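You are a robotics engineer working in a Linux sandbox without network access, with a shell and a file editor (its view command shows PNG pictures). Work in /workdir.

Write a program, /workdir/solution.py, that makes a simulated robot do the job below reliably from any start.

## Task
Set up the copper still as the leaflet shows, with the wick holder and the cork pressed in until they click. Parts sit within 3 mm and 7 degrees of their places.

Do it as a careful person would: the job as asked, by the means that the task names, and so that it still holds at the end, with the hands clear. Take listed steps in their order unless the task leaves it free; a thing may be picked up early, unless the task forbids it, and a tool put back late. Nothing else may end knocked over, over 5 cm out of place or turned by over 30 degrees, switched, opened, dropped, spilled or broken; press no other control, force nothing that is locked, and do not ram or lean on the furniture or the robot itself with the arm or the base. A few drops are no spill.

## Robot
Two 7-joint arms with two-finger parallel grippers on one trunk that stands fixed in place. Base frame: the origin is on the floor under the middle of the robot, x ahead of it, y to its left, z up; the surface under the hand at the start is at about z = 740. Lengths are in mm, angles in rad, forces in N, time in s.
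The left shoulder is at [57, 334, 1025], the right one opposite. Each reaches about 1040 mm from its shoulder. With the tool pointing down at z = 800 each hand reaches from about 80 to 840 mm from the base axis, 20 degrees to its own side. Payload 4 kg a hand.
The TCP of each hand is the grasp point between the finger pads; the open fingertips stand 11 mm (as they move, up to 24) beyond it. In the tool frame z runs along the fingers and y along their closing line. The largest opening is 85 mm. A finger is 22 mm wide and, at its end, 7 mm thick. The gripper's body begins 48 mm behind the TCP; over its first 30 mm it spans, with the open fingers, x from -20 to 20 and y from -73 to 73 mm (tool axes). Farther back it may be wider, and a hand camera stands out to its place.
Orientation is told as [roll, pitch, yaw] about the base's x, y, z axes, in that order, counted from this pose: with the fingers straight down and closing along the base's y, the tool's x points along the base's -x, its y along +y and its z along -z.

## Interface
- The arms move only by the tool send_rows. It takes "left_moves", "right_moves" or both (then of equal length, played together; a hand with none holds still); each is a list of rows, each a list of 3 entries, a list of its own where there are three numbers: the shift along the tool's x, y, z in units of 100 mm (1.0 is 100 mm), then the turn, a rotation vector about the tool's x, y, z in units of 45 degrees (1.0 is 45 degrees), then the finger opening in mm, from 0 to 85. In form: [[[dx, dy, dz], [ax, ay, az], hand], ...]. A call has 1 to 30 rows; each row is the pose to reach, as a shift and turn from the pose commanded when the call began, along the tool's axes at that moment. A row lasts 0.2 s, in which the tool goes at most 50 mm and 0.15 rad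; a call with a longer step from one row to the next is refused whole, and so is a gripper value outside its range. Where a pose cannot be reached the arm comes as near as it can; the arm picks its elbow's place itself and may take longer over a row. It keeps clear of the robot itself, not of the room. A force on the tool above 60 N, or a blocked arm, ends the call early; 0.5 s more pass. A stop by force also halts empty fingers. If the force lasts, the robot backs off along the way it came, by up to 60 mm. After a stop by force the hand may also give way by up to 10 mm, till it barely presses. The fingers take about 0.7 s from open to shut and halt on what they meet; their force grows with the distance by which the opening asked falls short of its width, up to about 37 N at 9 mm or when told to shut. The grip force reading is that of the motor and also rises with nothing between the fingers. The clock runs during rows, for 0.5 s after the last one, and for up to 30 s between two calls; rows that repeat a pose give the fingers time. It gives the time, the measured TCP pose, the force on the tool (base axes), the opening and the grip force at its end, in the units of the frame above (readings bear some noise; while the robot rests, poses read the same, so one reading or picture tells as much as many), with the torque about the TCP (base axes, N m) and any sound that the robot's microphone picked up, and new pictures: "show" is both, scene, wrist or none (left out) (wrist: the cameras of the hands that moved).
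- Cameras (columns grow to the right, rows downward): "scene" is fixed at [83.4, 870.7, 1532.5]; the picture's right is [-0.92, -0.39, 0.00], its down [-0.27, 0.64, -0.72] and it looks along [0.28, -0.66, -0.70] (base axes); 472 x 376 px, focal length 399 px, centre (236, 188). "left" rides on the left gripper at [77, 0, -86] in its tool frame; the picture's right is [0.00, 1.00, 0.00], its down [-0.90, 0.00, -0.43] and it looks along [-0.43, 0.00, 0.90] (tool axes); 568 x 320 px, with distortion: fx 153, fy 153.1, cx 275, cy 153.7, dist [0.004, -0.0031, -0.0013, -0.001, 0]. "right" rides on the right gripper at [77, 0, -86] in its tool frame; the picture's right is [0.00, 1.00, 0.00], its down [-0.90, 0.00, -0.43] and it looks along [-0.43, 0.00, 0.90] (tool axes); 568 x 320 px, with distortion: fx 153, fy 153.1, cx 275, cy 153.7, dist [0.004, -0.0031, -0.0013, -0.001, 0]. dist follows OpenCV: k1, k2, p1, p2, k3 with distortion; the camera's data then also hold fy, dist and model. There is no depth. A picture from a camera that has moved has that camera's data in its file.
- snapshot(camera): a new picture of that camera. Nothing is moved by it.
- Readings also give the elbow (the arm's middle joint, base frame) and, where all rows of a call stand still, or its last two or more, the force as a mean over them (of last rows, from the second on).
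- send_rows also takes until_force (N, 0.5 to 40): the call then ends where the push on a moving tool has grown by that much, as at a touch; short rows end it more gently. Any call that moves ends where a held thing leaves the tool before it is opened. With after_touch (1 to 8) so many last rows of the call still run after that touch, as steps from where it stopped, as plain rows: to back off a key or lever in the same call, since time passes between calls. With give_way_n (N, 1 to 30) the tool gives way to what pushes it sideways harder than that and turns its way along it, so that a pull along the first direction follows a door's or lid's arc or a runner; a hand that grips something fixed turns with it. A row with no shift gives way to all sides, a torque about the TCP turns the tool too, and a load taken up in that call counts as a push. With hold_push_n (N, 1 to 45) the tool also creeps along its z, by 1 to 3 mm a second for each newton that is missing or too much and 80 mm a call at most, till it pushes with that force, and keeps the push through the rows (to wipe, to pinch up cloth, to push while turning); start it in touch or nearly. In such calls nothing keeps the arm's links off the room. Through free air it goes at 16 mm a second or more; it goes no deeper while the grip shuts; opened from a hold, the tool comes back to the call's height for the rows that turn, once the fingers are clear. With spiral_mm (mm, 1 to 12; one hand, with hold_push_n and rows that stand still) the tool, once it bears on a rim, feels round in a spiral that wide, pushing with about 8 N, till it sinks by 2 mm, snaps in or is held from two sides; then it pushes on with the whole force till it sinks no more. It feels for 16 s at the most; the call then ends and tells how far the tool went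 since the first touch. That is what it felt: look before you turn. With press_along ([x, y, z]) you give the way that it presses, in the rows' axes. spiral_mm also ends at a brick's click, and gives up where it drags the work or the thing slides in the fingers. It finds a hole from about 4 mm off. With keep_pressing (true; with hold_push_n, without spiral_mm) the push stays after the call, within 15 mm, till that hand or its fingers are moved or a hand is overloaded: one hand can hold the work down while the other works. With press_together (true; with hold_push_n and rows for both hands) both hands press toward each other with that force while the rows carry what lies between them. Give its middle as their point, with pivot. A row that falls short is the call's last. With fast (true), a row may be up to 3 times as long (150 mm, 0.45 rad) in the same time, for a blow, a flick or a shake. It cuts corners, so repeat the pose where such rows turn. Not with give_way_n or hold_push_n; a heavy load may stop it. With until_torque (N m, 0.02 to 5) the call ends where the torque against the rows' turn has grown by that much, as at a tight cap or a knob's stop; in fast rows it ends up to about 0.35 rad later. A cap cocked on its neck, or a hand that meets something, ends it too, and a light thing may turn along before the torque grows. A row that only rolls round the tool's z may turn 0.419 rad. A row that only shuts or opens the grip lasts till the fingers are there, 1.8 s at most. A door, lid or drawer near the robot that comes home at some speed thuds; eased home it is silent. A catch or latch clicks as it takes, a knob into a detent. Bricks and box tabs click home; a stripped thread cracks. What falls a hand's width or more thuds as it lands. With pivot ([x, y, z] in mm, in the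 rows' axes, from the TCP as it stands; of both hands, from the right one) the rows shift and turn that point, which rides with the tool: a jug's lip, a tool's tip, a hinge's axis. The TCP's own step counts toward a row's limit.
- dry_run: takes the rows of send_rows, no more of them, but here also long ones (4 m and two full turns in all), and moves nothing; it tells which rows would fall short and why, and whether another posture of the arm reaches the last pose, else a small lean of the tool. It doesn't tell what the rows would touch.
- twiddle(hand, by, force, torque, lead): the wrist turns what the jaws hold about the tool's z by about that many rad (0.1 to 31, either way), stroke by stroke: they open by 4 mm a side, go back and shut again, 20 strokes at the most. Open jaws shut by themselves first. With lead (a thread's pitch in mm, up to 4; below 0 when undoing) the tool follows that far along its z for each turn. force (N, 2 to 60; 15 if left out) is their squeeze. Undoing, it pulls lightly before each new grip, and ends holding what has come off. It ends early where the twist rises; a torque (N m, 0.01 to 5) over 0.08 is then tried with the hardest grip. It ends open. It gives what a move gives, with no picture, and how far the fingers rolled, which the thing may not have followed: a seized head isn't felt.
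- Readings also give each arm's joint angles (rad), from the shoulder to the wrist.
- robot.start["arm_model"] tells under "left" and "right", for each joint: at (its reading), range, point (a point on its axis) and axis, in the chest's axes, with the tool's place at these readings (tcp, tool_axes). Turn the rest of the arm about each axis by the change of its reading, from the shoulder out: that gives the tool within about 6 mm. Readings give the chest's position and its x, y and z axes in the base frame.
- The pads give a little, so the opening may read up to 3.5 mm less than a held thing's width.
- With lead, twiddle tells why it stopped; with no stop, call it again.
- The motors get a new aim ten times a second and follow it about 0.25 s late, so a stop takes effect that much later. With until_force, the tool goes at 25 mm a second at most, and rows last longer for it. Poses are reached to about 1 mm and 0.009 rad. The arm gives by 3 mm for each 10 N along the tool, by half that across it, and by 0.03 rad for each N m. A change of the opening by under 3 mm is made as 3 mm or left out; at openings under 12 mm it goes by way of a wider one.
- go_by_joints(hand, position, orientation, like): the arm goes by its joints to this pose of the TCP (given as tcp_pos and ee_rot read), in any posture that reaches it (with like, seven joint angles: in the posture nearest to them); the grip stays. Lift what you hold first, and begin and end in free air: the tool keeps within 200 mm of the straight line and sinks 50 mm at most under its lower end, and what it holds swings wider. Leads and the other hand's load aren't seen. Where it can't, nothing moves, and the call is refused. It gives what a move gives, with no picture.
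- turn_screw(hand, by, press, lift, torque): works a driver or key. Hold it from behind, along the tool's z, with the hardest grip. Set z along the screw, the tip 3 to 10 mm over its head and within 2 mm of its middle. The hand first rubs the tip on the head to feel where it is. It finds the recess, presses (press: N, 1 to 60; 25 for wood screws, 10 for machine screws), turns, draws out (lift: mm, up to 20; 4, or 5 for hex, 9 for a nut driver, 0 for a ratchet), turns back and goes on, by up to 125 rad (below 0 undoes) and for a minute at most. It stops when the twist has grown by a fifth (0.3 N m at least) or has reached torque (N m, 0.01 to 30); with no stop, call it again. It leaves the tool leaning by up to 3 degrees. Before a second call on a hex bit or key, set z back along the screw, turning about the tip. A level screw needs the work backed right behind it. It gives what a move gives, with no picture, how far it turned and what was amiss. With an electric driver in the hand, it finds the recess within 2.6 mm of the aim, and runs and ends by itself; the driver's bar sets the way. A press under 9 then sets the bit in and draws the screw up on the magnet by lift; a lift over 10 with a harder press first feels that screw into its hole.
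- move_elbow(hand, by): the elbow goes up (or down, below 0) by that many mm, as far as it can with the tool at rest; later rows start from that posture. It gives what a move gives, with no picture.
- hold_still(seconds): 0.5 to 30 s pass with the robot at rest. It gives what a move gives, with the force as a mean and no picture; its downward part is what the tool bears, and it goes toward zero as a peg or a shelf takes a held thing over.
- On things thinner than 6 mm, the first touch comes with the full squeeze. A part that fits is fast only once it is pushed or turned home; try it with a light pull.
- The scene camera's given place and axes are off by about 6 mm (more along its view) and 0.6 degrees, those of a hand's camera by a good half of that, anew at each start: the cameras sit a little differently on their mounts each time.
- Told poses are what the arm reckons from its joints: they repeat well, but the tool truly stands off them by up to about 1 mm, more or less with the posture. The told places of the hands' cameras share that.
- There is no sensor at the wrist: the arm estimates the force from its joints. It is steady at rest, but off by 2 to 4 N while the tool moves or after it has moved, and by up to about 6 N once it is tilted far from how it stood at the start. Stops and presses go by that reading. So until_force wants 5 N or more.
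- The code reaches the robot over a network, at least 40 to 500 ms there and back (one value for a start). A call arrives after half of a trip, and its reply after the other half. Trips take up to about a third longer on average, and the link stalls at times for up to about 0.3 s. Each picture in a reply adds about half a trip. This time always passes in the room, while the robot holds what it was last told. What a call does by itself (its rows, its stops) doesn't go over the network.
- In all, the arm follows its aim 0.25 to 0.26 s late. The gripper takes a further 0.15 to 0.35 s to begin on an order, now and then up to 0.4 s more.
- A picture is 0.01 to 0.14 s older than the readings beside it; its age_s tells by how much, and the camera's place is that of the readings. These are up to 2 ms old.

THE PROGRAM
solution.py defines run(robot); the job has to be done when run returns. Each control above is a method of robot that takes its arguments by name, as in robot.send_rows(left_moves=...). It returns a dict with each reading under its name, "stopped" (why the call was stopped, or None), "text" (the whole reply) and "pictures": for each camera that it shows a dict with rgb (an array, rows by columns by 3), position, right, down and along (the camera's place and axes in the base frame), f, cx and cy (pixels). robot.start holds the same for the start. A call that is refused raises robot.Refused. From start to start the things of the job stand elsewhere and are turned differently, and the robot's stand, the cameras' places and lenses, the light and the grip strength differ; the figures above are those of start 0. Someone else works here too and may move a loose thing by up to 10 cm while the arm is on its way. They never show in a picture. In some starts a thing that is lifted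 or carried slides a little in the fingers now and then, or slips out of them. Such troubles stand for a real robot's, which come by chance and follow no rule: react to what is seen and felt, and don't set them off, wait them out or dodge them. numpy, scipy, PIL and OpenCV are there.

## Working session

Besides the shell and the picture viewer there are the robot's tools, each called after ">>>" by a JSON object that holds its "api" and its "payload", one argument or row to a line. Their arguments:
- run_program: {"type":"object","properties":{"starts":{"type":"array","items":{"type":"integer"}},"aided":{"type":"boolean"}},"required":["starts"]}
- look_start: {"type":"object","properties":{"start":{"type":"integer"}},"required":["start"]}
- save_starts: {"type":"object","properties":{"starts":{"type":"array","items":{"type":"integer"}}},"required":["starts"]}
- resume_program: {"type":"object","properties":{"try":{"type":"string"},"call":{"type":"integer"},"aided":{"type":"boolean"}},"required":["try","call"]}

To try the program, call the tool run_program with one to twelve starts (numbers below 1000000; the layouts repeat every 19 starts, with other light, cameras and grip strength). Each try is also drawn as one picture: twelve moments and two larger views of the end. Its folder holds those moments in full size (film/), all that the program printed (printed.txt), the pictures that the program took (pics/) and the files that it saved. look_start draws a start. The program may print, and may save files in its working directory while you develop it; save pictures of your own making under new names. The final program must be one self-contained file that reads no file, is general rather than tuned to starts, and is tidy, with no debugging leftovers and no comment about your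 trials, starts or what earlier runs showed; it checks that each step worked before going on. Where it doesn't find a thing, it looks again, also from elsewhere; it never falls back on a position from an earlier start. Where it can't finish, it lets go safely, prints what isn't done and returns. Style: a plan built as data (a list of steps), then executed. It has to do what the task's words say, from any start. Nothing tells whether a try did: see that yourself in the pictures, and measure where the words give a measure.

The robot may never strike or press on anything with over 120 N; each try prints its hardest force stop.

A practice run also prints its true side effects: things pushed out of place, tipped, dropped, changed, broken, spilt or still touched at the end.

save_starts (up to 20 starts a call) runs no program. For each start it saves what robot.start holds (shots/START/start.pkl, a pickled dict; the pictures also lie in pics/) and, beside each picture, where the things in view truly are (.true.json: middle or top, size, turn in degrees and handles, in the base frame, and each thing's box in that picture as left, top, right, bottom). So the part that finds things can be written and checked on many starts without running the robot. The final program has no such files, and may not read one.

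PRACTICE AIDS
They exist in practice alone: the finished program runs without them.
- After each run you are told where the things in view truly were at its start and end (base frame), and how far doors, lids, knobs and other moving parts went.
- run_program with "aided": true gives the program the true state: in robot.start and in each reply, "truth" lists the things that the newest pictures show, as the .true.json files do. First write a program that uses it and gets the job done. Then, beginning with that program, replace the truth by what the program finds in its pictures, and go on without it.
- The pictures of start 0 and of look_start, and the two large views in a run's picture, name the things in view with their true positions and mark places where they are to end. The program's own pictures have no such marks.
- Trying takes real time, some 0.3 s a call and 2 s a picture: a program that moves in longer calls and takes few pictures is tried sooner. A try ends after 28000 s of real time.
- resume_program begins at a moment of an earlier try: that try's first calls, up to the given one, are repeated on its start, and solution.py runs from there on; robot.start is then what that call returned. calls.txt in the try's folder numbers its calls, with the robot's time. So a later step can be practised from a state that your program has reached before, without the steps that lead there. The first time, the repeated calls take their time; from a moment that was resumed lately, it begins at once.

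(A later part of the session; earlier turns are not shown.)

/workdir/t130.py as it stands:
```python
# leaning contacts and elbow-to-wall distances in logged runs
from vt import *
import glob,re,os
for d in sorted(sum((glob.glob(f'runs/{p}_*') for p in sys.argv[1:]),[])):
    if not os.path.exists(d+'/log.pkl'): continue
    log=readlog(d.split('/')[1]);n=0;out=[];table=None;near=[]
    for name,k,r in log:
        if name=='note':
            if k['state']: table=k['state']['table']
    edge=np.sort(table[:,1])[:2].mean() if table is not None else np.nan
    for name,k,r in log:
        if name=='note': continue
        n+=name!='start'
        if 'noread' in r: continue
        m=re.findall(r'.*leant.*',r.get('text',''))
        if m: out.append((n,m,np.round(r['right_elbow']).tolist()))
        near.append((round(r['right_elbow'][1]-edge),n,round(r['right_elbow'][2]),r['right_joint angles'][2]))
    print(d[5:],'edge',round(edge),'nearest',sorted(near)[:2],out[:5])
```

>>> {"api": "run_program", "payload": {
  "starts": [421,422,424,425,426,428,429,431,434,437],
  "aided": false
}}

```text
start 421: the program ran to its end; ended at 1208 s after 657 calls; force stops 0; side effects: none; picture: runs/028_start421/film.png
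truly, at the start (base frame, mm): still board middle [545.0, 61.0, 756.0], turned -92.0 degrees; spirit lamp middle [337.0, 46.0, 753.0], turned -24.0 degrees; iron leg middle [399.0, 211.0, 786.0], turned -90.0 degrees; iron leg middle [399.0, 164.0, 786.0], turned -90.0 degrees; iron leg middle [399.0, 117.0, 786.0], turned -90.0 degrees; trivet ring middle [669.0, 514.0, 746.0], turned -89.0 degrees; copper boiler middle [535.0, 319.0, 774.0], turned -173.0 degrees; sieve plate middle [416.0, 516.0, 748.0], turned -47.0 degrees; copper column middle [521.0, 576.0, 768.0], turned -34.0 degrees; lavender basket middle [447.0, 433.0, 763.0], turned 73.0 degrees; onion dome middle [662.0, 258.0, 770.0], turned 80.0 degrees; blue flask middle [346.0, -89.0, 765.0], turned 176.0 degrees; small funnel middle [521.0, -295.0, 756.0], turned -177.0 degrees; cooler tripod middle [802.0, -252.0, 786.0], turned -82.0 degrees; cooler can middle [549.0, -222.0, 787.0], turned -173.0 degrees; cooling coil middle [612.0, -382.0, 761.0], turned 88.0 degrees
truly, at the end (base frame, mm): still board middle [545.0, 61.0, 756.0], turned -92.0 degrees; trivet ring middle [555.0, 123.0, 818.0], turned -92.0 degrees; copper boiler middle [546.0, 124.0, 850.0], turned 167.0 degrees; copper column middle [546.0, 123.0, 903.0], turned -83.0 degrees; onion dome middle [546.0, 123.0, 951.0], turned 70.0 degrees; blue flask middle [542.0, -11.0, 783.0], turned 166.0 degrees; cooler tripod middle [549.0, -11.0, 804.0], turned -92.0 degrees; cooler can middle [541.0, -10.0, 889.0], turned -153.0 degrees; cooler lid middle [541.0, -11.0, 939.0], turned -28.0 degrees; swan neck pipe middle [543.0, 57.0, 978.0], turned -93.0 degrees; thermometer middle [546.0, 124.0, 1014.0], turned -43.0 degrees
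77 END survey cpu 50 
The still is set up.
657 END fitted 20 cpu 178 t 1208.2

start 422: the program ran to its end; ended at 1532 s after 852 calls; force stops 0; side effects: none; picture: runs/028_start422/film.png
truly, at the start (base frame, mm): still board middle [530.0, 55.0, 756.0], turned -175.0 degrees; spirit lamp middle [386.0, 428.0, 753.0], turned 116.0 degrees; iron leg middle [355.0, 223.0, 786.0], turned -90.0 degrees; iron leg middle [355.0, 176.0, 786.0], turned -90.0 degrees; iron leg middle [356.0, 129.0, 786.0], turned -90.0 degrees; trivet ring middle [646.0, 512.0, 746.0], turned -46.0 degrees; copper boiler middle [625.0, 296.0, 774.0], turned -107.0 degrees; sieve plate middle [441.0, 349.0, 748.0], turned -173.0 degrees; copper column middle [451.0, 535.0, 768.0], turned -31.0 degrees; lavender basket middle [261.0, 413.0, 763.0], turned 139.0 degrees; onion dome middle [449.0, 257.0, 770.0], turned -89.0 degrees; blue flask middle [737.0, -193.0, 765.0], turned 130.0 degrees; small funnel middle [298.0, -257.0, 756.0], turned 98.0 degrees; cooler tripod middle [372.0, -411.0, 786.0], turned 54.0 degrees; cooler can middle [477.0, -326.0, 787.0], turned -92.0 degrees; cooling coil middle [525.0, -118.0, 761.0], turned 12.0 degrees
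truly, at the end (base frame, mm): still board middle [530.0, 55.0, 756.0], turned -175.0 degrees; iron leg middle [545.0, 83.0, 792.0], turned -110.0 degrees; trivet ring middle [599.0, 66.0, 818.0], turned -55.0 degrees; copper boiler middle [593.0, 61.0, 850.0], turned -137.0 degrees; copper column middle [592.0, 62.0, 903.0], turned -91.0 degrees; onion dome middle [592.0, 62.0, 951.0], turned -108.0 degrees; blue flask middle [458.0, 48.0, 783.0], turned -110.0 degrees; cooler tripod middle [452.0, 51.0, 804.0], turned 65.0 degrees; cooler can middle [459.0, 49.0, 889.0], turned -53.0 degrees; cooler lid middle [459.0, 49.0, 939.0], turned -106.0 degrees; swan neck pipe middle [526.0, 56.0, 978.0], turned -175.0 degrees; thermometer middle [592.0, 62.0, 1014.0], turned -152.0 degrees
77 END survey cpu 48 
Fitting the cork: the cork does not click.
Fitting the cork: the cork does not click.
Fitting the cork: the cork does not click.
Fitting the cork: the cork does not click.
The still is set up.
852 END fitted 20 cpu 207 t 1532.4

start 424: the program ran to its end; ended at 1330 s after 710 calls; force stops 0; side effects: none; picture: runs/028_start424/film.png
truly, at the start (base frame, mm): still board middle [524.0, 34.0, 756.0], turned -92.0 degrees; spirit lamp middle [479.0, 479.0, 753.0], turned -22.0 degrees; iron leg middle [417.0, 159.0, 786.0], turned -91.0 degrees; iron leg middle [416.0, 112.0, 786.0], turned -91.0 degrees; iron leg middle [416.0, 65.0, 786.0], turned -91.0 degrees; trivet ring middle [666.0, 468.0, 746.0], turned 175.0 degrees; copper boiler middle [627.0, 261.0, 774.0], turned -88.0 degrees; sieve plate middle [336.0, 151.0, 748.0], turned -115.0 degrees; copper column middle [346.0, 18.0, 768.0], turned -81.0 degrees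; lavender basket middle [753.0, 282.0, 763.0], turned 70.0 degrees; onion dome middle [507.0, 284.0, 770.0], turned -47.0 degrees; blue flask middle [500.0, -440.0, 765.0], turned -164.0 degrees; small funnel middle [337.0, -69.0, 756.0], turned -172.0 degrees; cooler tripod middle [383.0, -314.0, 786.0], turned -106.0 degrees; cooler can middle [670.0, 4.0, 787.0], turned 97.0 degrees; cooling coil middle [336.0, -431.0, 761.0], turned -71.0 degrees
truly, at the end (base frame, mm): still board middle [524.0, 34.0, 756.0], turned -92.0 degrees; iron leg middle [501.0, 143.0, 792.0], turned -91.0 degrees; trivet ring middle [521.0, 90.0, 818.0], turned 148.0 degrees; copper boiler middle [526.0, 97.0, 850.0], turned -108.0 degrees; copper column middle [526.0, 97.0, 903.0], turned -91.0 degrees; onion dome middle [526.0, 96.0, 951.0], turned -68.0 degrees; blue flask middle [523.0, -37.0, 783.0], turned -124.0 degrees; cooler tripod middle [530.0, -38.0, 804.0], turned -92.0 degrees; cooler can middle [522.0, -38.0, 889.0], turned 97.0 degrees; cooling coil middle [522.0, -38.0, 895.0], turned -11.0 degrees; cooler lid middle [522.0, -38.0, 939.0], turned 35.0 degrees; swan neck pipe middle [524.0, 30.0, 978.0], turned -92.0 degrees; thermometer middle [526.0, 97.0, 1014.0], turned -103.0 degrees
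77 END survey cpu 48 
Fitting the lid: the fingers did not get the lid.
559 slip 0.03 [-0.0  0.0 -4.0] 0.0
The still is set up.
710 END fitted 20 cpu 205 t 1329.8

start 425: the program ran to its end; ended at 1852 s after 795 calls; force stops 0; side effects: none; picture: runs/028_start425/film.png
truly, at the start (base frame, mm): still board middle [518.0, 4.0, 756.0], turned -96.0 degrees; spirit lamp middle [345.0, 227.0, 753.0], turned 120.0 degrees; iron leg middle [394.0, 154.0, 786.0], turned -96.0 degrees; iron leg middle [389.0, 108.0, 786.0], turned -96.0 degrees; iron leg middle [384.0, 61.0, 786.0], turned -96.0 degrees; trivet ring middle [488.0, 474.0, 746.0], turned -85.0 degrees; copper boiler middle [612.0, 247.0, 774.0], turned -84.0 degrees; sieve plate middle [323.0, 342.0, 748.0], turned -136.0 degrees; copper column middle [435.0, 336.0, 768.0], turned -87.0 degrees; lavender basket middle [365.0, 450.0, 763.0], turned -130.0 degrees; onion dome middle [451.0, 251.0, 770.0], turned -84.0 degrees; blue flask middle [452.0, -350.0, 765.0], turned -165.0 degrees; small funnel middle [293.0, -160.0, 756.0], turned -64.0 degrees; cooler tripod middle [489.0, -205.0, 786.0], turned 131.0 degrees; cooler can middle [725.0, -262.0, 787.0], turned 153.0 degrees; cooling coil middle [284.0, -362.0, 761.0], turned 149.0 degrees
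truly, at the end (base frame, mm): still board middle [518.0, 4.0, 756.0], turned -96.0 degrees; spirit lamp middle [525.0, 66.0, 771.0], turned 101.0 degrees; iron leg middle [577.0, 60.0, 792.0], turned -115.0 degrees; iron leg middle [504.0, 113.0, 792.0], turned -106.0 degrees; iron leg middle [494.0, 24.0, 792.0], turned -106.0 degrees; trivet ring middle [534.0, 65.0, 818.0], turned -96.0 degrees; copper boiler middle [526.0, 66.0, 850.0], turned -104.0 degrees; copper column middle [525.0, 66.0, 903.0], turned -107.0 degrees; onion dome middle [524.0, 65.0, 951.0], turned 164.0 degrees; blue flask middle [511.0, -68.0, 783.0], turned -166.0 degrees; small funnel middle [510.0, -67.0, 812.0], turned -44.0 degrees; cooler tripod middle [506.0, -74.0, 804.0], turned 144.0 degrees; cooler can middle [510.0, -68.0, 889.0], turned -177.0 degrees; cooler lid middle [510.0, -68.0, 939.0], turned 179.0 degrees; swan neck pipe middle [517.0, -1.0, 978.0], turned -96.0 degrees; thermometer middle [523.0, 65.0, 1014.0], turned -46.0 degrees
82 END survey cpu 45 
Fitting the tripod: the tripod slipped out of the fingers.
Fitting the dome: the dome slipped out of the fingers.
The still is set up.
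795 END fitted 20 cpu 280 t 1851.6

start 426: the program ran to its end; ended at 1528 s after 823 calls; force stops 0; side effects: none; picture: runs/028_start426/film.png
truly, at the start (base frame, mm): still board middle [638.0, 79.0, 756.0], turned -99.0 degrees; spirit lamp middle [789.0, 115.0, 753.0], turned 154.0 degrees; iron leg middle [513.0, 213.0, 786.0], turned -92.0 degrees; iron leg middle [511.0, 166.0, 786.0], turned -92.0 degrees; iron leg middle [510.0, 119.0, 786.0], turned -92.0 degrees; trivet ring middle [838.0, 501.0, 746.0], turned 83.0 degrees; copper boiler middle [729.0, 337.0, 774.0], turned 169.0 degrees; sieve plate middle [511.0, 416.0, 748.0], turned -61.0 degrees; copper column middle [606.0, 418.0, 768.0], turned -54.0 degrees; lavender basket middle [548.0, 583.0, 763.0], turned -116.0 degrees; onion dome middle [589.0, 282.0, 770.0], turned -103.0 degrees; blue flask middle [547.0, -156.0, 765.0], turned 52.0 degrees; small funnel middle [427.0, -55.0, 756.0], turned 23.0 degrees; cooler tripod middle [634.0, -129.0, 786.0], turned -70.0 degrees; cooler can middle [650.0, -252.0, 787.0], turned -78.0 degrees; cooling coil middle [539.0, -282.0, 761.0], turned -141.0 degrees
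truly, at the end (base frame, mm): still board middle [638.0, 79.0, 756.0], turned -99.0 degrees; spirit lamp middle [648.0, 140.0, 771.0], turned -176.0 degrees; iron leg middle [629.0, 189.0, 792.0], turned -52.0 degrees; iron leg middle [615.0, 100.0, 792.0], turned -82.0 degrees; trivet ring middle [645.0, 148.0, 818.0], turned 21.0 degrees; copper boiler middle [648.0, 140.0, 850.0], turned 149.0 degrees; copper column middle [648.0, 140.0, 903.0], turned -84.0 degrees; onion dome middle [648.0, 140.0, 951.0], turned -113.0 degrees; blue flask middle [627.0, 8.0, 783.0], turned 62.0 degrees; small funnel middle [627.0, 8.0, 812.0], turned 14.0 degrees; cooler tripod middle [635.0, 6.0, 804.0], turned -99.0 degrees; cooler can middle [628.0, 6.0, 889.0], turned -77.0 degrees; cooling coil middle [629.0, 6.0, 895.0], turned 55.0 degrees; cooler lid middle [628.0, 7.0, 939.0], turned 65.0 degrees; swan neck pipe middle [638.0, 74.0, 978.0], turned -98.0 degrees; thermometer middle [647.0, 140.0, 1014.0], turned -74.0 degrees
77 END survey cpu 53 
179 slip 0.08 [ 7.0 -0.0  0.0] 0.0
326 slip 0.02 [ 0.0  0.0 -5.0] 0.0
Fitting the cork: the cork does not click.
Fitting the cork: the cork does not click.
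Fitting the cork: the cork does not click.
Fitting the cork: the cork does not click.
Fitting the cork: the cork does not click.
The still is set up.
823 END fitted 20 cpu 200 t 1528.4

start 428: the program ran to its end; ended at 1455 s after 870 calls; force stops 0; side effects: none; picture: runs/028_start428/film.png
truly, at the start (base frame, mm): still board middle [650.0, -80.0, 756.0], turned -90.0 degrees; spirit lamp middle [492.0, 143.0, 753.0], turned -107.0 degrees; iron leg middle [499.0, 61.0, 786.0], turned -90.0 degrees; iron leg middle [499.0, 14.0, 786.0], turned -90.0 degrees; iron leg middle [500.0, -33.0, 786.0], turned -90.0 degrees; trivet ring middle [672.0, 241.0, 746.0], turned -168.0 degrees; copper boiler middle [833.0, 234.0, 774.0], turned -143.0 degrees; sieve plate middle [601.0, 128.0, 748.0], turned -108.0 degrees; copper column middle [489.0, 410.0, 768.0], turned 9.0 degrees; lavender basket middle [540.0, 270.0, 763.0], turned 91.0 degrees; onion dome middle [446.0, 271.0, 770.0], turned -101.0 degrees; blue flask middle [547.0, -308.0, 765.0], turned 5.0 degrees; small funnel middle [456.0, 53.0, 756.0], turned 72.0 degrees; cooler tripod middle [437.0, -381.0, 786.0], turned 149.0 degrees; cooler can middle [647.0, -359.0, 787.0], turned -94.0 degrees; cooling coil middle [624.0, -569.0, 761.0], turned -15.0 degrees
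truly, at the end (base frame, mm): still board middle [650.0, -80.0, 756.0], turned -90.0 degrees; spirit lamp middle [649.0, -17.0, 771.0], turned -128.0 degrees; iron leg middle [702.0, -18.0, 792.0], turned -30.0 degrees; iron leg middle [624.0, 28.0, 792.0], turned -110.0 degrees; iron leg middle [624.0, -62.0, 792.0], turned -90.0 degrees; trivet ring middle [646.0, -25.0, 818.0], turned 150.0 degrees; copper boiler middle [649.0, -17.0, 850.0], turned -163.0 degrees; copper column middle [650.0, -17.0, 903.0], turned -120.0 degrees; onion dome middle [650.0, -17.0, 951.0], turned -131.0 degrees; blue flask middle [650.0, -151.0, 783.0], turned 26.0 degrees; small funnel middle [650.0, -151.0, 812.0], turned 92.0 degrees; cooler tripod middle [646.0, -157.0, 804.0], turned 150.0 degrees; cooler can middle [649.0, -151.0, 889.0], turned -74.0 degrees; cooler lid middle [649.0, -151.0, 939.0], turned -14.0 degrees; swan neck pipe middle [650.0, -83.0, 978.0], turned -91.0 degrees; thermometer middle [651.0, -16.0, 1014.0], turned -61.0 degrees
76 END survey cpu 74 
481 slip 0.02 [5.0 0.0 0.0] 0.0
Fitting the cork: the cork does not click.
Fitting the cork: the cork does not click.
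Fitting the cork: the cork does not click.
Fitting the cork: the cork does not click.
Fitting the cork: the cork does not click.
The still is set up.
870 END fitted 20 cpu 222 t 1455.3

start 429: the program ran to its end; ended at 2073 s after 1048 calls; force stops 0; side effects: none; picture: runs/028_start429/film.png
truly, at the start (base frame, mm): still board middle [529.0, 114.0, 756.0], turned -4.0 degrees; spirit lamp middle [329.0, 407.0, 753.0], turned 104.0 degrees; iron leg middle [345.0, 266.0, 786.0], turned -88.0 degrees; iron leg middle [347.0, 219.0, 786.0], turned -88.0 degrees; iron leg middle [349.0, 172.0, 786.0], turned -88.0 degrees; trivet ring middle [625.0, 538.0, 746.0], turned 13.0 degrees; copper boiler middle [656.0, 356.0, 774.0], turned -11.0 degrees; sieve plate middle [544.0, 388.0, 748.0], turned -99.0 degrees; copper column middle [461.0, 268.0, 768.0], turned -68.0 degrees; lavender basket middle [321.0, 499.0, 763.0], turned -159.0 degrees; onion dome middle [438.0, 575.0, 770.0], turned -12.0 degrees; blue flask middle [467.0, -32.0, 765.0], turned 87.0 degrees; small funnel middle [276.0, -126.0, 756.0], turned 122.0 degrees; cooler tripod middle [423.0, -237.0, 786.0], turned -141.0 degrees; cooler can middle [423.0, -117.0, 787.0], turned 59.0 degrees; cooling coil middle [683.0, -249.0, 761.0], turned 163.0 degrees
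truly, at the end (base frame, mm): still board middle [529.0, 114.0, 756.0], turned -4.0 degrees; iron leg middle [470.0, 170.0, 792.0], turned -98.0 degrees; iron leg middle [420.0, 95.0, 792.0], turned -98.0 degrees; trivet ring middle [467.0, 126.0, 818.0], turned -4.0 degrees; copper boiler middle [467.0, 117.0, 850.0], turned -41.0 degrees; copper column middle [466.0, 118.0, 903.0], turned -88.0 degrees; onion dome middle [466.0, 118.0, 951.0], turned -73.0 degrees; cooler tripod middle [606.0, 105.0, 804.0], turned -124.0 degrees; cooler can middle [600.0, 110.0, 889.0], turned 88.0 degrees; cooling coil middle [600.0, 109.0, 895.0], turned -146.0 degrees; cooler lid middle [600.0, 110.0, 939.0], turned -172.0 degrees; swan neck pipe middle [532.0, 114.0, 978.0], turned -4.0 degrees; thermometer middle [466.0, 117.0, 1014.0], turned -113.0 degrees; bored cork middle [466.0, 118.0, 1009.0], turned -135.0 degrees
77 END survey cpu 46 
Fitting the wick holder: the column got out of place.
Fitting the coil: the coil slipped out of the fingers.
Fitting the coil: the coil slipped out of the fingers.
Fitting the coil: the coil slipped out of the fingers.
Fitting the coil: the coil slipped out of the fingers.
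685 slip 0.17 [14.0  0.0  0.0] 0.0
Fitting the coil: the coil does not go in.
697 slip 0.04 [14.0  0.0  0.0] 0.0
735 slip 0.61 [22.2 -0.0  2.3] -12.0
Fitting the coil: the coil has swung in the fingers.
Fitting the basket: the basket slipped out of the fingers.
The still is set up.
1048 END fitted 20 cpu 378 t 2072.9

start 431: the program ran to its end; ended at 1714 s after 831 calls; force stops 0; side effects: none; picture: runs/028_start431/film.png
truly, at the start (base frame, mm): still board middle [658.0, 105.0, 756.0], turned -100.0 degrees; spirit lamp middle [524.0, 459.0, 753.0], turned -9.0 degrees; iron leg middle [489.0, 277.0, 786.0], turned -93.0 degrees; iron leg middle [487.0, 230.0, 786.0], turned -93.0 degrees; iron leg middle [485.0, 184.0, 786.0], turned -93.0 degrees; trivet ring middle [789.0, 512.0, 746.0], turned 104.0 degrees; copper boiler middle [734.0, 335.0, 774.0], turned -115.0 degrees; sieve plate middle [507.0, 375.0, 748.0], turned 156.0 degrees; copper column middle [641.0, 460.0, 768.0], turned 62.0 degrees; lavender basket middle [518.0, 536.0, 763.0], turned -112.0 degrees; onion dome middle [613.0, 341.0, 770.0], turned -81.0 degrees; blue flask middle [523.0, -333.0, 765.0], turned 81.0 degrees; small funnel middle [645.0, -297.0, 756.0], turned 1.0 degrees; cooler tripod middle [512.0, -205.0, 786.0], turned 152.0 degrees; cooler can middle [603.0, -383.0, 787.0], turned -27.0 degrees; cooling coil middle [704.0, -139.0, 761.0], turned -31.0 degrees
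truly, at the end (base frame, mm): still board middle [658.0, 105.0, 756.0], turned -100.0 degrees; trivet ring middle [664.0, 160.0, 818.0], turned 141.0 degrees; copper boiler middle [669.0, 165.0, 850.0], turned -135.0 degrees; copper column middle [669.0, 165.0, 903.0], turned 32.0 degrees; onion dome middle [669.0, 166.0, 951.0], turned -100.0 degrees; cooler tripod middle [641.0, 28.0, 804.0], turned 141.0 degrees; cooler can middle [645.0, 33.0, 889.0], turned 113.0 degrees; cooler lid middle [645.0, 33.0, 939.0], turned -51.0 degrees; swan neck pipe middle [657.0, 101.0, 978.0], turned -100.0 degrees; thermometer middle [668.0, 166.0, 1014.0], turned -83.0 degrees
80 END survey cpu 49 
478 slip 0.44 [22.3  0.0  2.3] -12.0
Fitting the coil: the coil has swung in the fingers.
482 slip 0.34 [ 9.8 -0.0 -2.0] 0.0
Fitting the basket: the basket has been moved.
Fitting the cork: the cork does not click.
Fitting the cork: the cork does not click.
The still is set up.
831 END fitted 20 cpu 215 t 1714.3

start 434: the program ran to its end; ended at 1346 s after 707 calls; force stops 0; side effects: none; picture: runs/028_start434/film.png
truly, at the start (base frame, mm): still board middle [580.0, 88.0, 756.0], turned -92.0 degrees; spirit lamp middle [640.0, 312.0, 753.0], turned -20.0 degrees; iron leg middle [447.0, 160.0, 786.0], turned -87.0 degrees; iron leg middle [449.0, 113.0, 786.0], turned -87.0 degrees; iron leg middle [452.0, 67.0, 786.0], turned -87.0 degrees; trivet ring middle [757.0, 527.0, 746.0], turned -115.0 degrees; copper boiler middle [769.0, 292.0, 774.0], turned -97.0 degrees; sieve plate middle [524.0, 456.0, 748.0], turned -84.0 degrees; copper column middle [609.0, 424.0, 768.0], turned 37.0 degrees; lavender basket middle [761.0, 405.0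, 763.0], turned -30.0 degrees; onion dome middle [431.0, 379.0, 770.0], turned 131.0 degrees; blue flask middle [596.0, -278.0, 765.0], turned 97.0 degrees; small funnel middle [389.0, -216.0, 756.0], turned 142.0 degrees; cooler tripod middle [558.0, -165.0, 786.0], turned -173.0 degrees; cooler can middle [658.0, -412.0, 787.0], turned 142.0 degrees; cooling coil middle [741.0, -267.0, 761.0], turned -178.0 degrees
truly, at the end (base frame, mm): still board middle [580.0, 88.0, 756.0], turned -92.0 degrees; spirit lamp middle [583.0, 150.0, 771.0], turned -40.0 degrees; iron leg middle [635.0, 148.0, 792.0], turned -57.0 degrees; iron leg middle [558.0, 196.0, 792.0], turned -57.0 degrees; trivet ring middle [592.0, 150.0, 818.0], turned -92.0 degrees; copper boiler middle [582.0, 151.0, 850.0], turned -117.0 degrees; copper column middle [582.0, 151.0, 903.0], turned 7.0 degrees; onion dome middle [582.0, 150.0, 951.0], turned 101.0 degrees; blue flask middle [578.0, 15.0, 783.0], turned 117.0 degrees; small funnel middle [578.0, 16.0, 812.0], turned 172.0 degrees; cooler tripod middle [573.0, 10.0, 804.0], turned 148.0 degrees; cooler can middle [577.0, 16.0, 889.0], turned -178.0 degrees; cooler lid middle [577.0, 16.0, 939.0], turned 78.0 degrees; swan neck pipe middle [580.0, 84.0, 978.0], turned -92.0 degrees; thermometer middle [583.0, 149.0, 1014.0], turned -125.0 degrees; bored cork middle [582.0, 150.0, 1009.0], turned 29.0 degrees
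77 END survey cpu 50 {'coil', 'can'}
The still is set up.
707 END fitted 20 cpu 206 t 1346.0

start 437: the program ran to its end; ended at 828 s after 389 calls; force stops 0; side effects: none; picture: runs/028_start437/film.png
truly, at the start (base frame, mm): still board middle [531.0, 116.0, 756.0], turned 97.0 degrees; spirit lamp middle [465.0, 602.0, 753.0], turned 108.0 degrees; iron leg middle [274.0, 250.0, 786.0], turned -90.0 degrees; iron leg middle [275.0, 203.0, 786.0], turned -90.0 degrees; iron leg middle [275.0, 156.0, 786.0], turned -90.0 degrees; trivet ring middle [605.0, 539.0, 746.0], turned -30.0 degrees; copper boiler middle [491.0, 336.0, 774.0], turned 95.0 degrees; sieve plate middle [300.0, 328.0, 748.0], turned 86.0 degrees; copper column middle [383.0, 351.0, 768.0], turned 27.0 degrees; lavender basket middle [434.0, 524.0, 763.0], turned 78.0 degrees; onion dome middle [296.0, 514.0, 770.0], turned -18.0 degrees; blue flask middle [217.0, 224.0, 765.0], turned -180.0 degrees; small funnel middle [389.0, -20.0, 756.0], turned 124.0 degrees; cooler tripod middle [440.0, -145.0, 786.0], turned -7.0 degrees; cooler can middle [479.0, -247.0, 787.0], turned -6.0 degrees; cooling coil middle [262.0, -265.0, 761.0], turned 99.0 degrees
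truly, at the end (base frame, mm): still board middle [531.0, 116.0, 756.0], turned 97.0 degrees; iron leg middle [274.0, 250.0, 786.0], turned -90.0 degrees; iron leg middle [275.0, 203.0, 786.0], turned -90.0 degrees; iron leg middle [275.0, 156.0, 786.0], turned -90.0 degrees; trivet ring middle [605.0, 539.0, 746.0], turned -30.0 degrees; copper boiler middle [490.0, 334.0, 774.0], turned 95.0 degrees; sieve plate middle [300.0, 328.0, 748.0], turned 86.0 degrees; copper column middle [383.0, 351.0, 768.0], turned 27.0 degrees; lavender basket middle [434.0, 524.0, 763.0], turned 78.0 degrees; onion dome middle [296.0, 514.0, 770.0], turned -18.0 degrees; blue flask middle [217.0, 224.0, 765.0], turned -180.0 degrees; small funnel middle [389.0, -20.0, 756.0], turned 124.0 degrees; cooler tripod middle [472.0, -85.0, 786.0], turned 3.0 degrees; cooler can middle [479.0, -247.0, 787.0], turned -6.0 degrees; cooling coil middle [262.0, -265.0, 761.0], turned 99.0 degrees; cooler lid middle [467.0, -382.0, 750.0], turned 15.0 degrees
79 END survey cpu 50 {'tripod'}
Fitting the lamp: the lamp slipped out of the fingers.
Given up, as the lamp is not to be found. Not fitted: lamp, flask, wick holder, funnel, first leg, second leg, third leg, trivet, tripod, boiler, can, sieve, coil, column, lid, basket, dome, pipe, cork, thermometer
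389 END fitted 0 cpu 166 t 828.3
```

```bash
cd /workdir; cp solution_026.py solution.py; export OMP_NUM_THREADS=1 OPENBLAS_NUM_THREADS=1; for k in 422 426 428 431; do echo == $k; awk '/STEP cork/,/STEP thermo/' runs/028_start$k/notes.txt | grep -v " bear " | cut -c1-170 | head -34; done
```

```text
== 422
638 STEP cork
640 sight board 0.81 [ 0.9 -0.6  0.0] 0.0
640 sight pipe 0.64 [-0.7  1.1  0.0] 0.0
640 parent pipe [0.6 0.8]
644 sight cork 0.81 [ 0.2 -1.5  0.0] 0.0
644 plan  right [2.1 0.1 0.0] tilts [14.0 14.0] w 18.8 33.8 33.8
646 hover 0.83 [0.1 0.4 0.0]
648 grip [0.6 0.6 0.7] [0.4 0.5 0.5] gap 0.0 [0.0 3.1 1.0]
648 gripped
650 hold  gap 0.0
653 hold  gap 0.0
653 aside [ 0.0  0.4 -0.0] [0.0 0.0 0.0]
655 insert err [0.3 0.3] left 1.4 [0.1 1.2 1.4] [ 6.0 11.0 21.0] True
665 eased [-0.2 -0.1 -6.7] [-0.6  1.5  5.3]
666 centre [-0.6 -0.8] [0.0 2.6 5.0]
672 sight board 0.8 [-0.4  0.4  0.3] 0.0
672 inspect 0.59 moved [ 0.5 -0.0  0.5] off [ 0.5 -0.1  0.5] tilt 0.4
675 press 0.0 -0.2 [0.0 1.6 0.2]
693 eased [ -0.6  -0.2 -10.3] [-0.6  0.3  9.8]
696 TROUBLE the cork does not click
699 sight board 0.8 [-0.0 -0.0  0.5] -0.0
699 inspect 0.58 moved [0.2 0.9 0.7] off [0.7 0.8 0.7] tilt 0.5
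702 press 0.0 0.2 [-0.9  1.1  0.8]
722 eased [ -0.5  -0.0 -10.1] [-2.2  1.1 11.9]
725 TROUBLE the cork does not click
729 sight board 0.79 [-0.1  0.3  0.3] -0.1
729 inspect 0.67 moved [ 1.0 -0.2  0.5] off [1.8 0.8 0.5] tilt 0.5
733 press 0.0 0.2 [-0.7  1.8  0.2]
759 eased [ -1.1  -0.2 -10.4] [-2.2  3.0 14.5]
762 TROUBLE the cork does not click
766 sight board 0.82 [-1.2 -0.4  0.7] 0.2
766 inspect 0.7 moved [1.5 0.3 0.0] off [3.3 1.0 0.0] tilt 0.3
770 press 0.0 0.2 [-0.8  1.0  0.8]
790 eased [ -1.1   0.5 -10.3] [-0.8  2.1 11.1]
== 426
607 STEP cork
612 sight board 0.84 [-2.0  1.2 -0.0] -0.1
612 sight pipe 0.75 [ 0.1 -1.3  0.0] 0.0
612 parent pipe [ 1.6 -1.2]
616 sight cork 0.81 [-2.1  0.8  0.0] 0.0
616 plan  left [1.8 0.5 0.9] tilts [0.0 0.0] w 18.8 33.8 33.8
618 hover 0.77 [0.4 0.3 0.0]
620 grip [-0.0  0.0 -0.7] [-0.0  0.0 -0.7] gap -0.4 [0.8 2.0 1.3]
620 gripped
622 hold  gap -0.4
625 hold  gap -0.4
625 aside [0.0 0.3 0.0] [0.0 0.0 0.0]
627 insert err [0.2 0.1] left 1.0 [-1.1  2.1  2.2] [-27.0 -29.0  -1.0] True
636 eased [ 0.1 -0.1 -4.9] [-2.7 -0.2  5.2]
637 centre [-1.6  1.2] [-0.7 -2.2  5.8]
643 sight board 0.82 [-0.1  0.5 -0.0] -0.0
643 inspect 0.55 moved [ 0.3 -1.1  0.5] off [ 0.3 -1.1  0.5] tilt 0.4
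646 press 0.0 0.2 [-0.2  0.3  1.5]
660 eased [-0.1  0.7 -8.9] [1.0 1.0 7.8]
663 TROUBLE the cork does not click
666 sight board 0.85 [-0.3 -0.8  0.1] -0.0
666 inspect 0.68 moved [-0.3  0.6  0.9] off [ 0.0 -0.5  0.9] tilt 0.2
670 press 0.0 0.2 [0.4 1.6 0.3]
682 eased [-0.6 -0.3 -9.0] [0.1 0.7 5.5]
685 TROUBLE the cork does not click
688 sight board 0.76 [ 0.5 -0.1  0.0] 0.1
688 inspect 0.67 moved [-0.2  0.2  1.0] off [-0.1 -0.3  1.0] tilt 0.3
691 press 0.0 0.2 [0.4 0.8 2.3]
709 eased [ -0.2  -0.8 -10.6] [-1.9  0.1  9.6]
712 TROUBLE the cork does not click
715 sight board 0.8 [0.4 0.6 0.1] -0.1
715 inspect 0.61 moved [ 0.1 -0.9 -0.3] off [-0.1 -1.2 -0.3] tilt 0.5
719 press 0.0 0.2 [-0.4  1.0  1.6]
733 eased [ 0.1  0.6 -9.8] [-0.9  1.3  5.0]
== 428
618 STEP cork
620 sight board 0.86 [0.2 0.5 0.1] 0.1
620 sight pipe 0.65 [ 0.9 -0.5  0.0] 0.0
620 parent pipe [-1.1  0.8]
625 sight cork 0.84 [ 0.7 -1.3  0.0] 0.0
625 plan  right [1.9 0.3 0.3] tilts [14.0 14.0] w 18.8 33.8 33.8
627 hover 0.81 [0.5 0.4 0.1]
629 grip [-0.3 -0.3  0.5] [ 0.5 -0.3 -0.5] gap -0.1 [-1.5 -2.6  3.9]
629 gripped
631 hold  gap -0.1
634 hold  gap -0.1
634 aside [-0.0  0.2  0.0] [0.0 0.0 0.0]
636 insert err [ 0.0 -0.4] left 1.6 [-1.5 -1.5  3.9] [29.0 -2.0  7.0] True
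646 eased [-0.3 -0.2 -7.0] [-2.7 -1.9  5.6]
647 centre [ 1.1 -0.8] [-3.0 -1.2  5.5]
653 sight board 0.85 [0.4 0.1 0.6] 0.0
653 inspect 0.69 moved [-1.0  0.4  0.7] off [-0.9  0.3  0.7] tilt 0.8
656 press 0.0 -0.2 [-1.8 -2.4  1.5]
676 eased [  0.3  -0.1 -10.5] [-3.0 -5.0 11.5]
679 TROUBLE the cork does not click
682 sight board 0.86 [-0.3 -0.4  0.1] -0.1
682 inspect 0.7 moved [ 0.5  0.8 -0.1] off [-0.5  1.2 -0.1] tilt 0.4
686 press 0.0 0.2 [-1.6 -1.3  3.5]
706 eased [ -0.4  -0.4 -10.5] [-2.3 -3.4 12.7]
709 TROUBLE the cork does not click
713 sight board 0.82 [-0.4 -0.4  0.8] 0.0
713 inspect 0.68 moved [1.0 0.7 0.5] off [0.6 1.9 0.5] tilt 0.9
717 press 0.0 0.2 [-1.9 -1.4  4.8]
735 eased [-1.0  0.0 -9.8] [-1.7 -1.4 11.2]
738 TROUBLE the cork does not click
742 sight board 0.82 [0.0 0.0 1.0] -0.0
742 inspect 0.7 moved [-0.0 -0.3  0.6] off [0.5 1.6 0.6] tilt 0.6
746 press 0.0 0.2 [-1.1 -1.7  3.2]
770 eased [ -1.4   0.8 -10.3] [-2.4 -1.8 14.9]
== 431
669 STEP cork
674 sight board 0.86 [0.1 0.5 0.3] 0.2
674 sight pipe 0.68 [0.6 0.4 0.0] 0.0
674 parent pipe [0.8 0.1]
678 sight cork 0.86 [0.6 0.9 0.0] 0.0
678 plan  left [1.9 0.0 0.5] tilts [14.0 14.0] w 18.8 33.8 33.8
680 hover 0.81 [-0.2  0.1  0.1]
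682 grip [ 0.2 -0.3  0.3] [ 0.2 -0.2 -0.1] gap 0.0 [-0.2  0.6  0.4]
682 gripped
684 hold  gap 0.0
688 hold  gap 0.0
688 aside [-0.0  0.3 -0.0] [0.0 0.0 0.0]
690 insert err [-0.0 -0.1] left 1.1 [-0.4  1.2  1.5] [-20.0   1.0   0.0] True
699 eased [-0.0 -0.1 -5.7] [0.4 1.2 3.0]
700 centre [-0.8 -0.1] [1.6 1.6 3.1]
708 sight board 0.85 [-0.1  0.1  0.2] 0.1
708 inspect 0.77 moved [0.8 0.4 0.2] off [0.8 0.4 0.2] tilt 0.4
711 press 0.0 0.2 [-1.0 -0.2 -0.1]
731 eased [  0.2   1.9 -10.7] [-0.3  0.3 10.3]
734 TROUBLE the cork does not click
738 sight board 0.86 [-0.1  0.4  0.0] -0.1
738 inspect 0.77 moved [ 0.1 -1.7  0.3] off [ 0.9 -1.4  0.3] tilt 0.7
742 press 0.0 0.2 [-0.1 -0.5  0.0]
762 eased [-0.4  1.3 -9.8] [ 1.8 -0.8  8.6]
765 TROUBLE the cork does not click
768 sight board 0.87 [ 0.4 -0.3  0.3] 0.2
768 inspect 0.71 moved [-0.1  0.9  0.9] off [ 0.9 -0.5  0.9] tilt 0.4
772 press 0.0 0.2 [-0.4  0.8  1.4]
797 eased [ -0.3  -0.9 -10.6] [-0.3 -0.1 15.0]
804 sight board 0.88 [-0.4 -0.3  0.1] -0.1
804 inspect 0.78 moved [ 1.0  0.0 -1.0] off [ 1.9 -0.4 -1.0] tilt 0.6
804 STEP thermometer
```

```bash
cd /workdir; export OMP_NUM_THREADS=1 OPENBLAS_NUM_THREADS=1; cut -c1-170 runs/028_start437/notes.txt | tail -60; python3 t130.py 028 | cut -c1-250
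```

```text
14 overview [ 204.0 -472.0] [894.0 716.0] 0.69 [656.0 137.0] 0.98 [532.0 118.0] 97
27 calibrate [np.float64(0.84), np.float64(0.51)] [530.5 118.3] [-5.6 -1.1 -0.4] [-0.2  0.4 -0.4]
60 calibrate [np.float64(0.74), np.float64(0.45)] [532.1 117.1] [ 3.5 -1.1 -5.2] [-0.3 -0.5  0.2]
79 leaflet 0.58 [ 1.4 -4.8] 0.0
79 END survey cpu 50 {'tripod'}
79 STEP lamp
122 leaflet 0.58 [-1.4  2.4] -0.3
122 seek tripod 0.52 [471.3 -85.2 786.0] 0.0
130 leaning 0.61 0.61
130 examine tripod 0.61 [471.7 -83.8 786.0] moved [0.5 1.4 0.0] tilt [0.0 0.0 0.0]
135 sight board 0.75 [ 0.4 -0.1  0.5] -0.0
139 sight lamp 0.62 [ 1.0 -0.6  0.0] 0.0
139 plan  left [2.1 0.0 0.0] tilts [0.0 0.0] w 20.4 35.4 35.4
141 hover 0.65 [ 0.5 -0.3  0.0]
143 grip [ 0.2 -0.8  0.2] [ 0.1 -0.8  0.2] gap -0.8 [ 0.1 -0.6  0.3]
143 gripped
145 hold  gap -0.8
146 TROUBLE the lamp slipped out of the fingers
156 leaflet 0.61 [0.0 7.1] -0.3
156 seek lamp 0.28 [503.6 181.0 756.6] 134.0
163 leaning 0.2 0.28
163 examine lamp 0.26 [522.8 188.0 758.8] moved [19.2  7.0  2.2] tilt [134.0   5.0 139.0]
163 seek lamp 0.23 [533.1 174.2 774.3] 134.0
170 leaning 0.22 0.23
170 examine lamp 0.22 [519.5 187.1 771.2] moved [-13.6  12.9  -3.1] tilt [134.0   0.0 134.0]
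170 seek perched lamp [524.0 188.5 779.5]
177 leaning 0.22 0.26
177 examine lamp 0.22 [523.6 188.4 771.2] moved [-0.4 -0.2 -8.3] tilt [0.0 0.0 0.0]
221 leaflet 0.54 [0.0 0.0] 0.0
221 seek lamp 0.26 [505.9 188.5 762.0] 90.0
231 leaning 0.22 0.23
231 examine lamp 0.22 [522.4 189.3 771.2] moved [16.5  0.8  9.2] tilt [90.0  0.0 90.0]
274 leaflet 0.62 [0.0 4.8] -0.7
274 TROUBLE not found lamp
323 leaflet 0.55 [  0.0 -11.9] 1.0
323 seek lamp 0.34 [521.5 190.5 753.5] 180.0
333 leaning 0.28 0.28
333 examine lamp 0.28 [521.9 187.6 753.5] moved [ 0.4 -2.9  0.0] tilt [180.0 180.0   0.0]
376 leaflet 0.56 [ 0.0 -4.8] 1.6
376 seek lamp 0.23 [521.4 188.6 771.2] 0.0
386 leaning 0.26 0.36
386 examine lamp 0.33 [524.1 188.4 747.0] moved [  2.7  -0.2 -24.2] tilt [  0.0 176.0 176.0]
386 TROUBLE not found lamp
389 END fitted 0 cpu 166 t 828.3
028_start421 edge -527 nearest [(154, 446, 1269, 0.007), (155, 577, 1319, -0.305)] []
028_start422 edge -526 nearest [(94, 482, 1382, -0.419), (103, 109, 1176, -0.267)] []
028_start424 edge -568 nearest [(111, 433, 1365, -0.429), (126, 435, 1404, -0.511)] []
028_start425 edge -568 nearest [(93, 161, 1343, -0.382), (101, 510, 1391, -0.426)] []
028_start426 edge -526 nearest [(105, 513, 1310, -0.206), (106, 512, 1310, -0.206)] []
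028_start428 edge -676 nearest [(127, 448, 1240, -0.686), (129, 449, 1243, -0.717)] []
028_start429 edge -478 nearest [(94, 483, 1287, -0.281), (96, 472, 1306, -0.22)] []
028_start431 edge -480 nearest [(88, 472, 1270, -0.255), (88, 473, 1270, -0.255)] []
028_start434 edge -526 nearest [(103, 0, 1379, -1.04), (103, 3, 1379, -1.04)] []
028_start437 edge -472 nearest [(105, 222, 1437, 0.188), (107, 267, 1282, -0.195)] []
```

View /workdir/runs/028_start437/film.png

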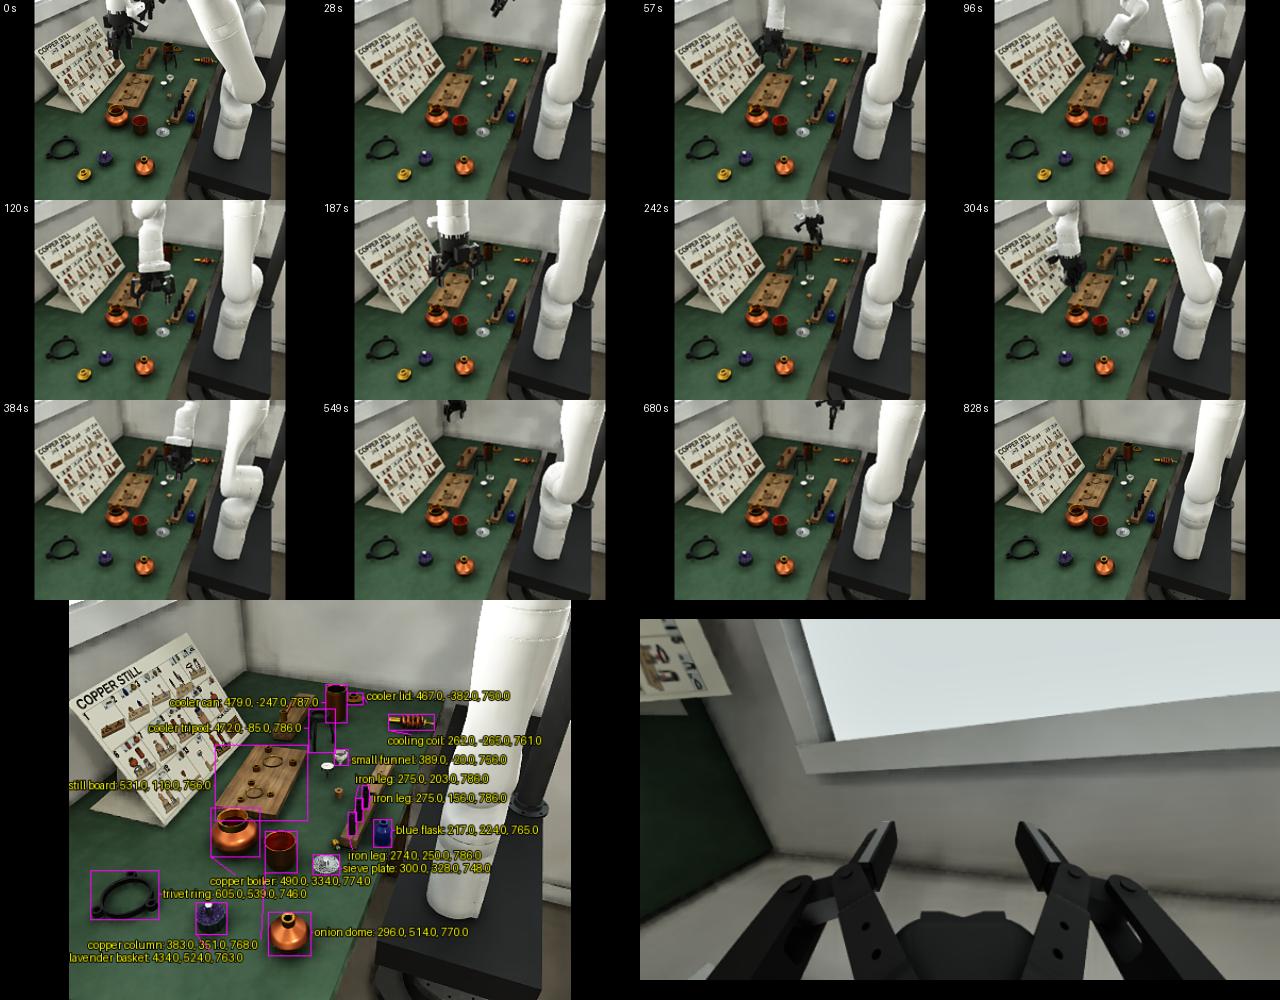

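```bash
cd /workdir; export OMP_NUM_THREADS=1 OPENBLAS_NUM_THREADS=1; for k in 422 426 428 431 421 424 425 429 434; do echo == $k; awk '/STEP cork/,/STEP thermo/' runs/028_start$k/notes.txt | python3 -c "
import sys,re
cur=[]
for l in sys.stdin:
    w=l.split()
    if w[1]=='bear':
        v=[float(x) for x in re.findall(r'-?\d+\.\d+',l)]
        cur.append(f'{-v[3]:.1f}/{v[6]:.0f}'+('*'+l.split(']')[-1].strip() if l.split(']')[-1].strip() else ''))
    elif w[1]=='eased': print('   ',' '.join(cur));cur=[]
"; done; for d in runs/025_*; do echo == $d;  awk '/STEP cork/,/STEP thermo/' $d/notes.txt | python3 -c "
import sys,re
cur=[]
for l in sys.stdin:
    w=l.split()
    if w[1]=='bear':
        v=[float(x) for x in re.findall(r'-?\d+\.\d+',l)]
        cur.append(f'{-v[3]:.1f}/{v[6]:.0f}'+('*' if l.split(']')[-1].strip() else ''))
    elif w[1]=='eased': print('   ',' '.join(cur));cur=[]
"; done
```

```text
== 422
    0.1/3 0.2/6 0.2/7 0.3/10 0.3/11 0.6/13 2.1/13 4.6/13 6.8/12
    2.1/1 4.0/0 6.6/0 8.0/-1 8.5/2 8.8/4 9.3/6 9.5/7 9.9/9 10.2/11 10.4/14 10.4/16 10.4/17 10.5/19 10.7/21 10.8/24 11.0/26
    1.8/1 3.7/1 5.7/1 8.0/1 8.5/3 8.8/6 9.3/7 9.5/9 9.7/11 9.9/14 10.1/15 10.2/17 10.3/19 10.4/21 10.4/24 10.4/26 10.4/28 10.6/30 10.8/32
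    1.9/0 3.1/-0 5.4/0 7.5/-0 8.3/3 8.5/4 9.1/6 9.3/8 9.9/10 10.2/12 10.2/14 10.4/16 10.4/18 10.4/20 10.4/23 10.5/25 10.5/27 10.6/30 10.6/31 10.7/33 10.8/35 10.8/37 10.8/39 10.8/42 10.8/44
    2.1/1 3.5/2 5.4/1 7.5/1 8.1/3 8.8/6 9.4/7 9.6/9 9.9/11 10.1/14 10.2/15 10.3/17 10.4/19 10.5/22 10.5/23 10.6/26 10.6/28 10.7/30 11.1/33
    2.0/1 4.0/1 5.9/1 8.0/1 8.4/3 8.7/6 9.1/8 9.3/10 9.8/12 10.1/14 10.3/15 10.6/17 10.7/20*snap 10.7/22
== 426
    0.1/5 0.2/7 0.2/9 0.3/11 0.5/14 1.5/15 3.6/16 5.2/16
    1.6/0 4.0/1 5.4/1 8.1/2 8.6/6 8.8/8 9.4/10 9.6/11 9.8/14 10.1/16 10.2/18 10.5/20 10.6/22
    1.6/1 3.2/2 5.9/3 7.4/3 8.6/4 9.0/6 9.5/9 9.8/11 10.0/13 10.2/15 10.4/17
    2.2/1 3.8/1 6.0/3 7.5/3 8.7/4 9.0/7 9.5/9 9.7/11 10.1/13 10.3/15 10.4/17 10.6/19 10.8/21 10.9/23 11.0/26 11.1/29 11.4/31
    2.0/2 3.7/1 5.7/1 7.6/1 9.3/2 9.6/4 9.9/7 10.2/10 10.3/10 10.6/13 10.6/16 10.6/18 10.7/20
    1.4/1 4.1/2 5.6/0 7.9/1 9.6/1 9.9/3 10.1/6 10.3/9 10.8/9 10.8/11 11.0/13 11.1/16 11.1/20 11.3/21
    2.0/2 3.8/3 6.0/3 7.7/4 9.4/4 9.9/7 10.1/8 10.2/9 10.4/11 10.6/13 10.6/15 10.9/18
== 428
    0.1/6 0.1/7 0.3/10 0.4/12 0.7/14 1.8/15 2.8/14 5.5/14 7.2/16
    2.3/2 3.3/3 5.9/3 7.9/2 8.4/4 8.8/7 9.1/9 9.7/11 10.0/12 10.3/14 10.4/17 10.5/18 10.5/20 10.6/22 10.6/24 10.9/27 11.0/29 11.1/31 11.2/33
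    2.4/2 4.0/4 6.0/2 7.8/2 9.3/3 9.5/5 9.7/8 10.3/10 10.4/13 10.7/13 10.8/16 10.9/18 10.9/20 11.0/23 11.1/25 11.1/26 11.2/28 11.3/30 11.4/32
    2.2/4 4.6/4 6.1/2 8.2/3 8.6/4 8.7/6 9.0/8 9.7/10 10.1/12 10.3/14 10.4/16 10.5/18 10.6/20 10.7/23 10.8/25 10.8/27 10.9/29
    2.3/4 3.4/2 5.7/3 8.2/2 8.6/5 8.8/7 9.2/9 9.7/11 10.1/12 10.4/15 10.5/16 10.6/18 10.7/20 10.8/23 10.9/25 10.9/28 10.9/30 11.0/32 11.1/34 11.1/37 11.1/38 11.3/40 11.2/42
    1.9/3 4.4/2 6.2/2 8.0/3 8.8/5 9.3/7 9.6/9 10.0/11 10.3/14 10.4/15 10.6/17 10.8/20 10.8/22 10.9/25 11.0/26 11.1/28
    2.1/2 3.2/1 6.2/1 8.0/3 8.8/4 9.1/6 9.5/8 9.7/9 10.0/12 10.4/13 10.5/16 10.6/18 10.8/20 10.9/23 10.9/25 10.9/28 11.0/30 11.0/31 11.2/33 11.2/35 11.3/38 11.4/40
== 431
    0.1/4 0.1/6 0.2/8 0.5/9 0.9/10 2.6/13 2.8/14 5.9/12
    1.7/1 4.4/1 6.0/1 8.1/1 8.7/2 9.2/5 9.7/7 9.9/9 10.2/11 10.4/13 10.5/15 10.6/17 10.7/20 10.8/22 10.9/25 10.9/28 11.0/29 11.0/32 11.4/34
    2.4/-0 4.2/0 6.1/-0 8.0/-0 8.4/3 8.8/5 9.2/7 9.4/9 9.8/10 10.1/13 10.3/16 10.4/17 10.5/20 10.6/22 10.8/25 10.9/27 11.0/30 11.0/32 11.2/34
    2.3/1 3.8/2 5.7/1 7.8/2 8.3/4 8.7/6 9.2/7 9.3/9 9.7/11 9.7/14 9.9/15 10.0/18 10.0/19 10.1/21 10.2/24 10.2/26 10.5/28 10.6/30 10.8/32 10.8/35 10.8/36 10.9/39 10.8/41 10.9/44
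== 421
    0.1/4 0.1/7 0.2/9 0.3/12 0.4/15 1.2/17*snap
== 424
    -0.0/3 0.1/6 0.1/7 0.3/9 1.1/12 1.8/14 2.8/14 4.3/15*snap 6.2/16
== 425
    -0.0/5 0.1/8 0.2/10 0.4/13 0.8/15 2.3/15*snap 3.7/17
== 429
    0.1/4 0.1/7 0.2/10 0.5/13 1.6/14 3.6/14 4.8/15 4.8/18 4.8/22 4.9/25 4.9/28 5.0/32 5.0/34
    2.1/-1 4.5/-1 6.4/-1 8.2/-1 8.3/2 8.3/4 8.4/7 8.5/10 8.6/14 10.0/17*snap
== 434
    0.1/3 0.2/6 0.3/8 0.3/11 0.4/13 1.7/14*snap 2.2/16
== runs/025_start399
    -0.0/4 0.1/6 0.1/8 0.2/11 -0.1/13 1.1/15* 1.2/17
== runs/025_start400
    -0.0/4 0.1/7 0.1/10 0.2/12 0.2/14 1.2/16*
== runs/025_start401
    -0.0/2 -0.0/2 0.1/5 0.2/8 0.2/10 0.4/12 2.0/13* 2.3/14 2.9/16
== runs/025_start402
    0.1/5 0.2/7 0.3/10 0.6/13 0.8/16 1.8/16*
== runs/025_start404
    0.1/6 0.2/8 0.3/10 0.3/13 0.5/16 1.5/17*
== runs/025_start405
    0.1/5 0.2/6 0.2/8 0.3/10 0.4/12 0.5/14 2.1/16* 2.5/17
== runs/025_start406
    0.1/5 0.2/7 0.3/10 0.4/13 0.8/16 1.7/16* 2.7/19
== runs/025_start407
    0.1/1 0.2/4 0.2/5 0.3/8 0.3/10 0.5/13 1.5/12* 1.8/15 2.6/16 4.5/17
== runs/025_start408
    -5.7/7 -5.4/9 -4.5/9 -3.0/10 -2.1/12 -1.2/13 0.6/13*
== runs/025_start409
    -0.0/6 0.1/8 0.2/10 0.2/13 0.3/14 0.4/16 1.4/17*
```

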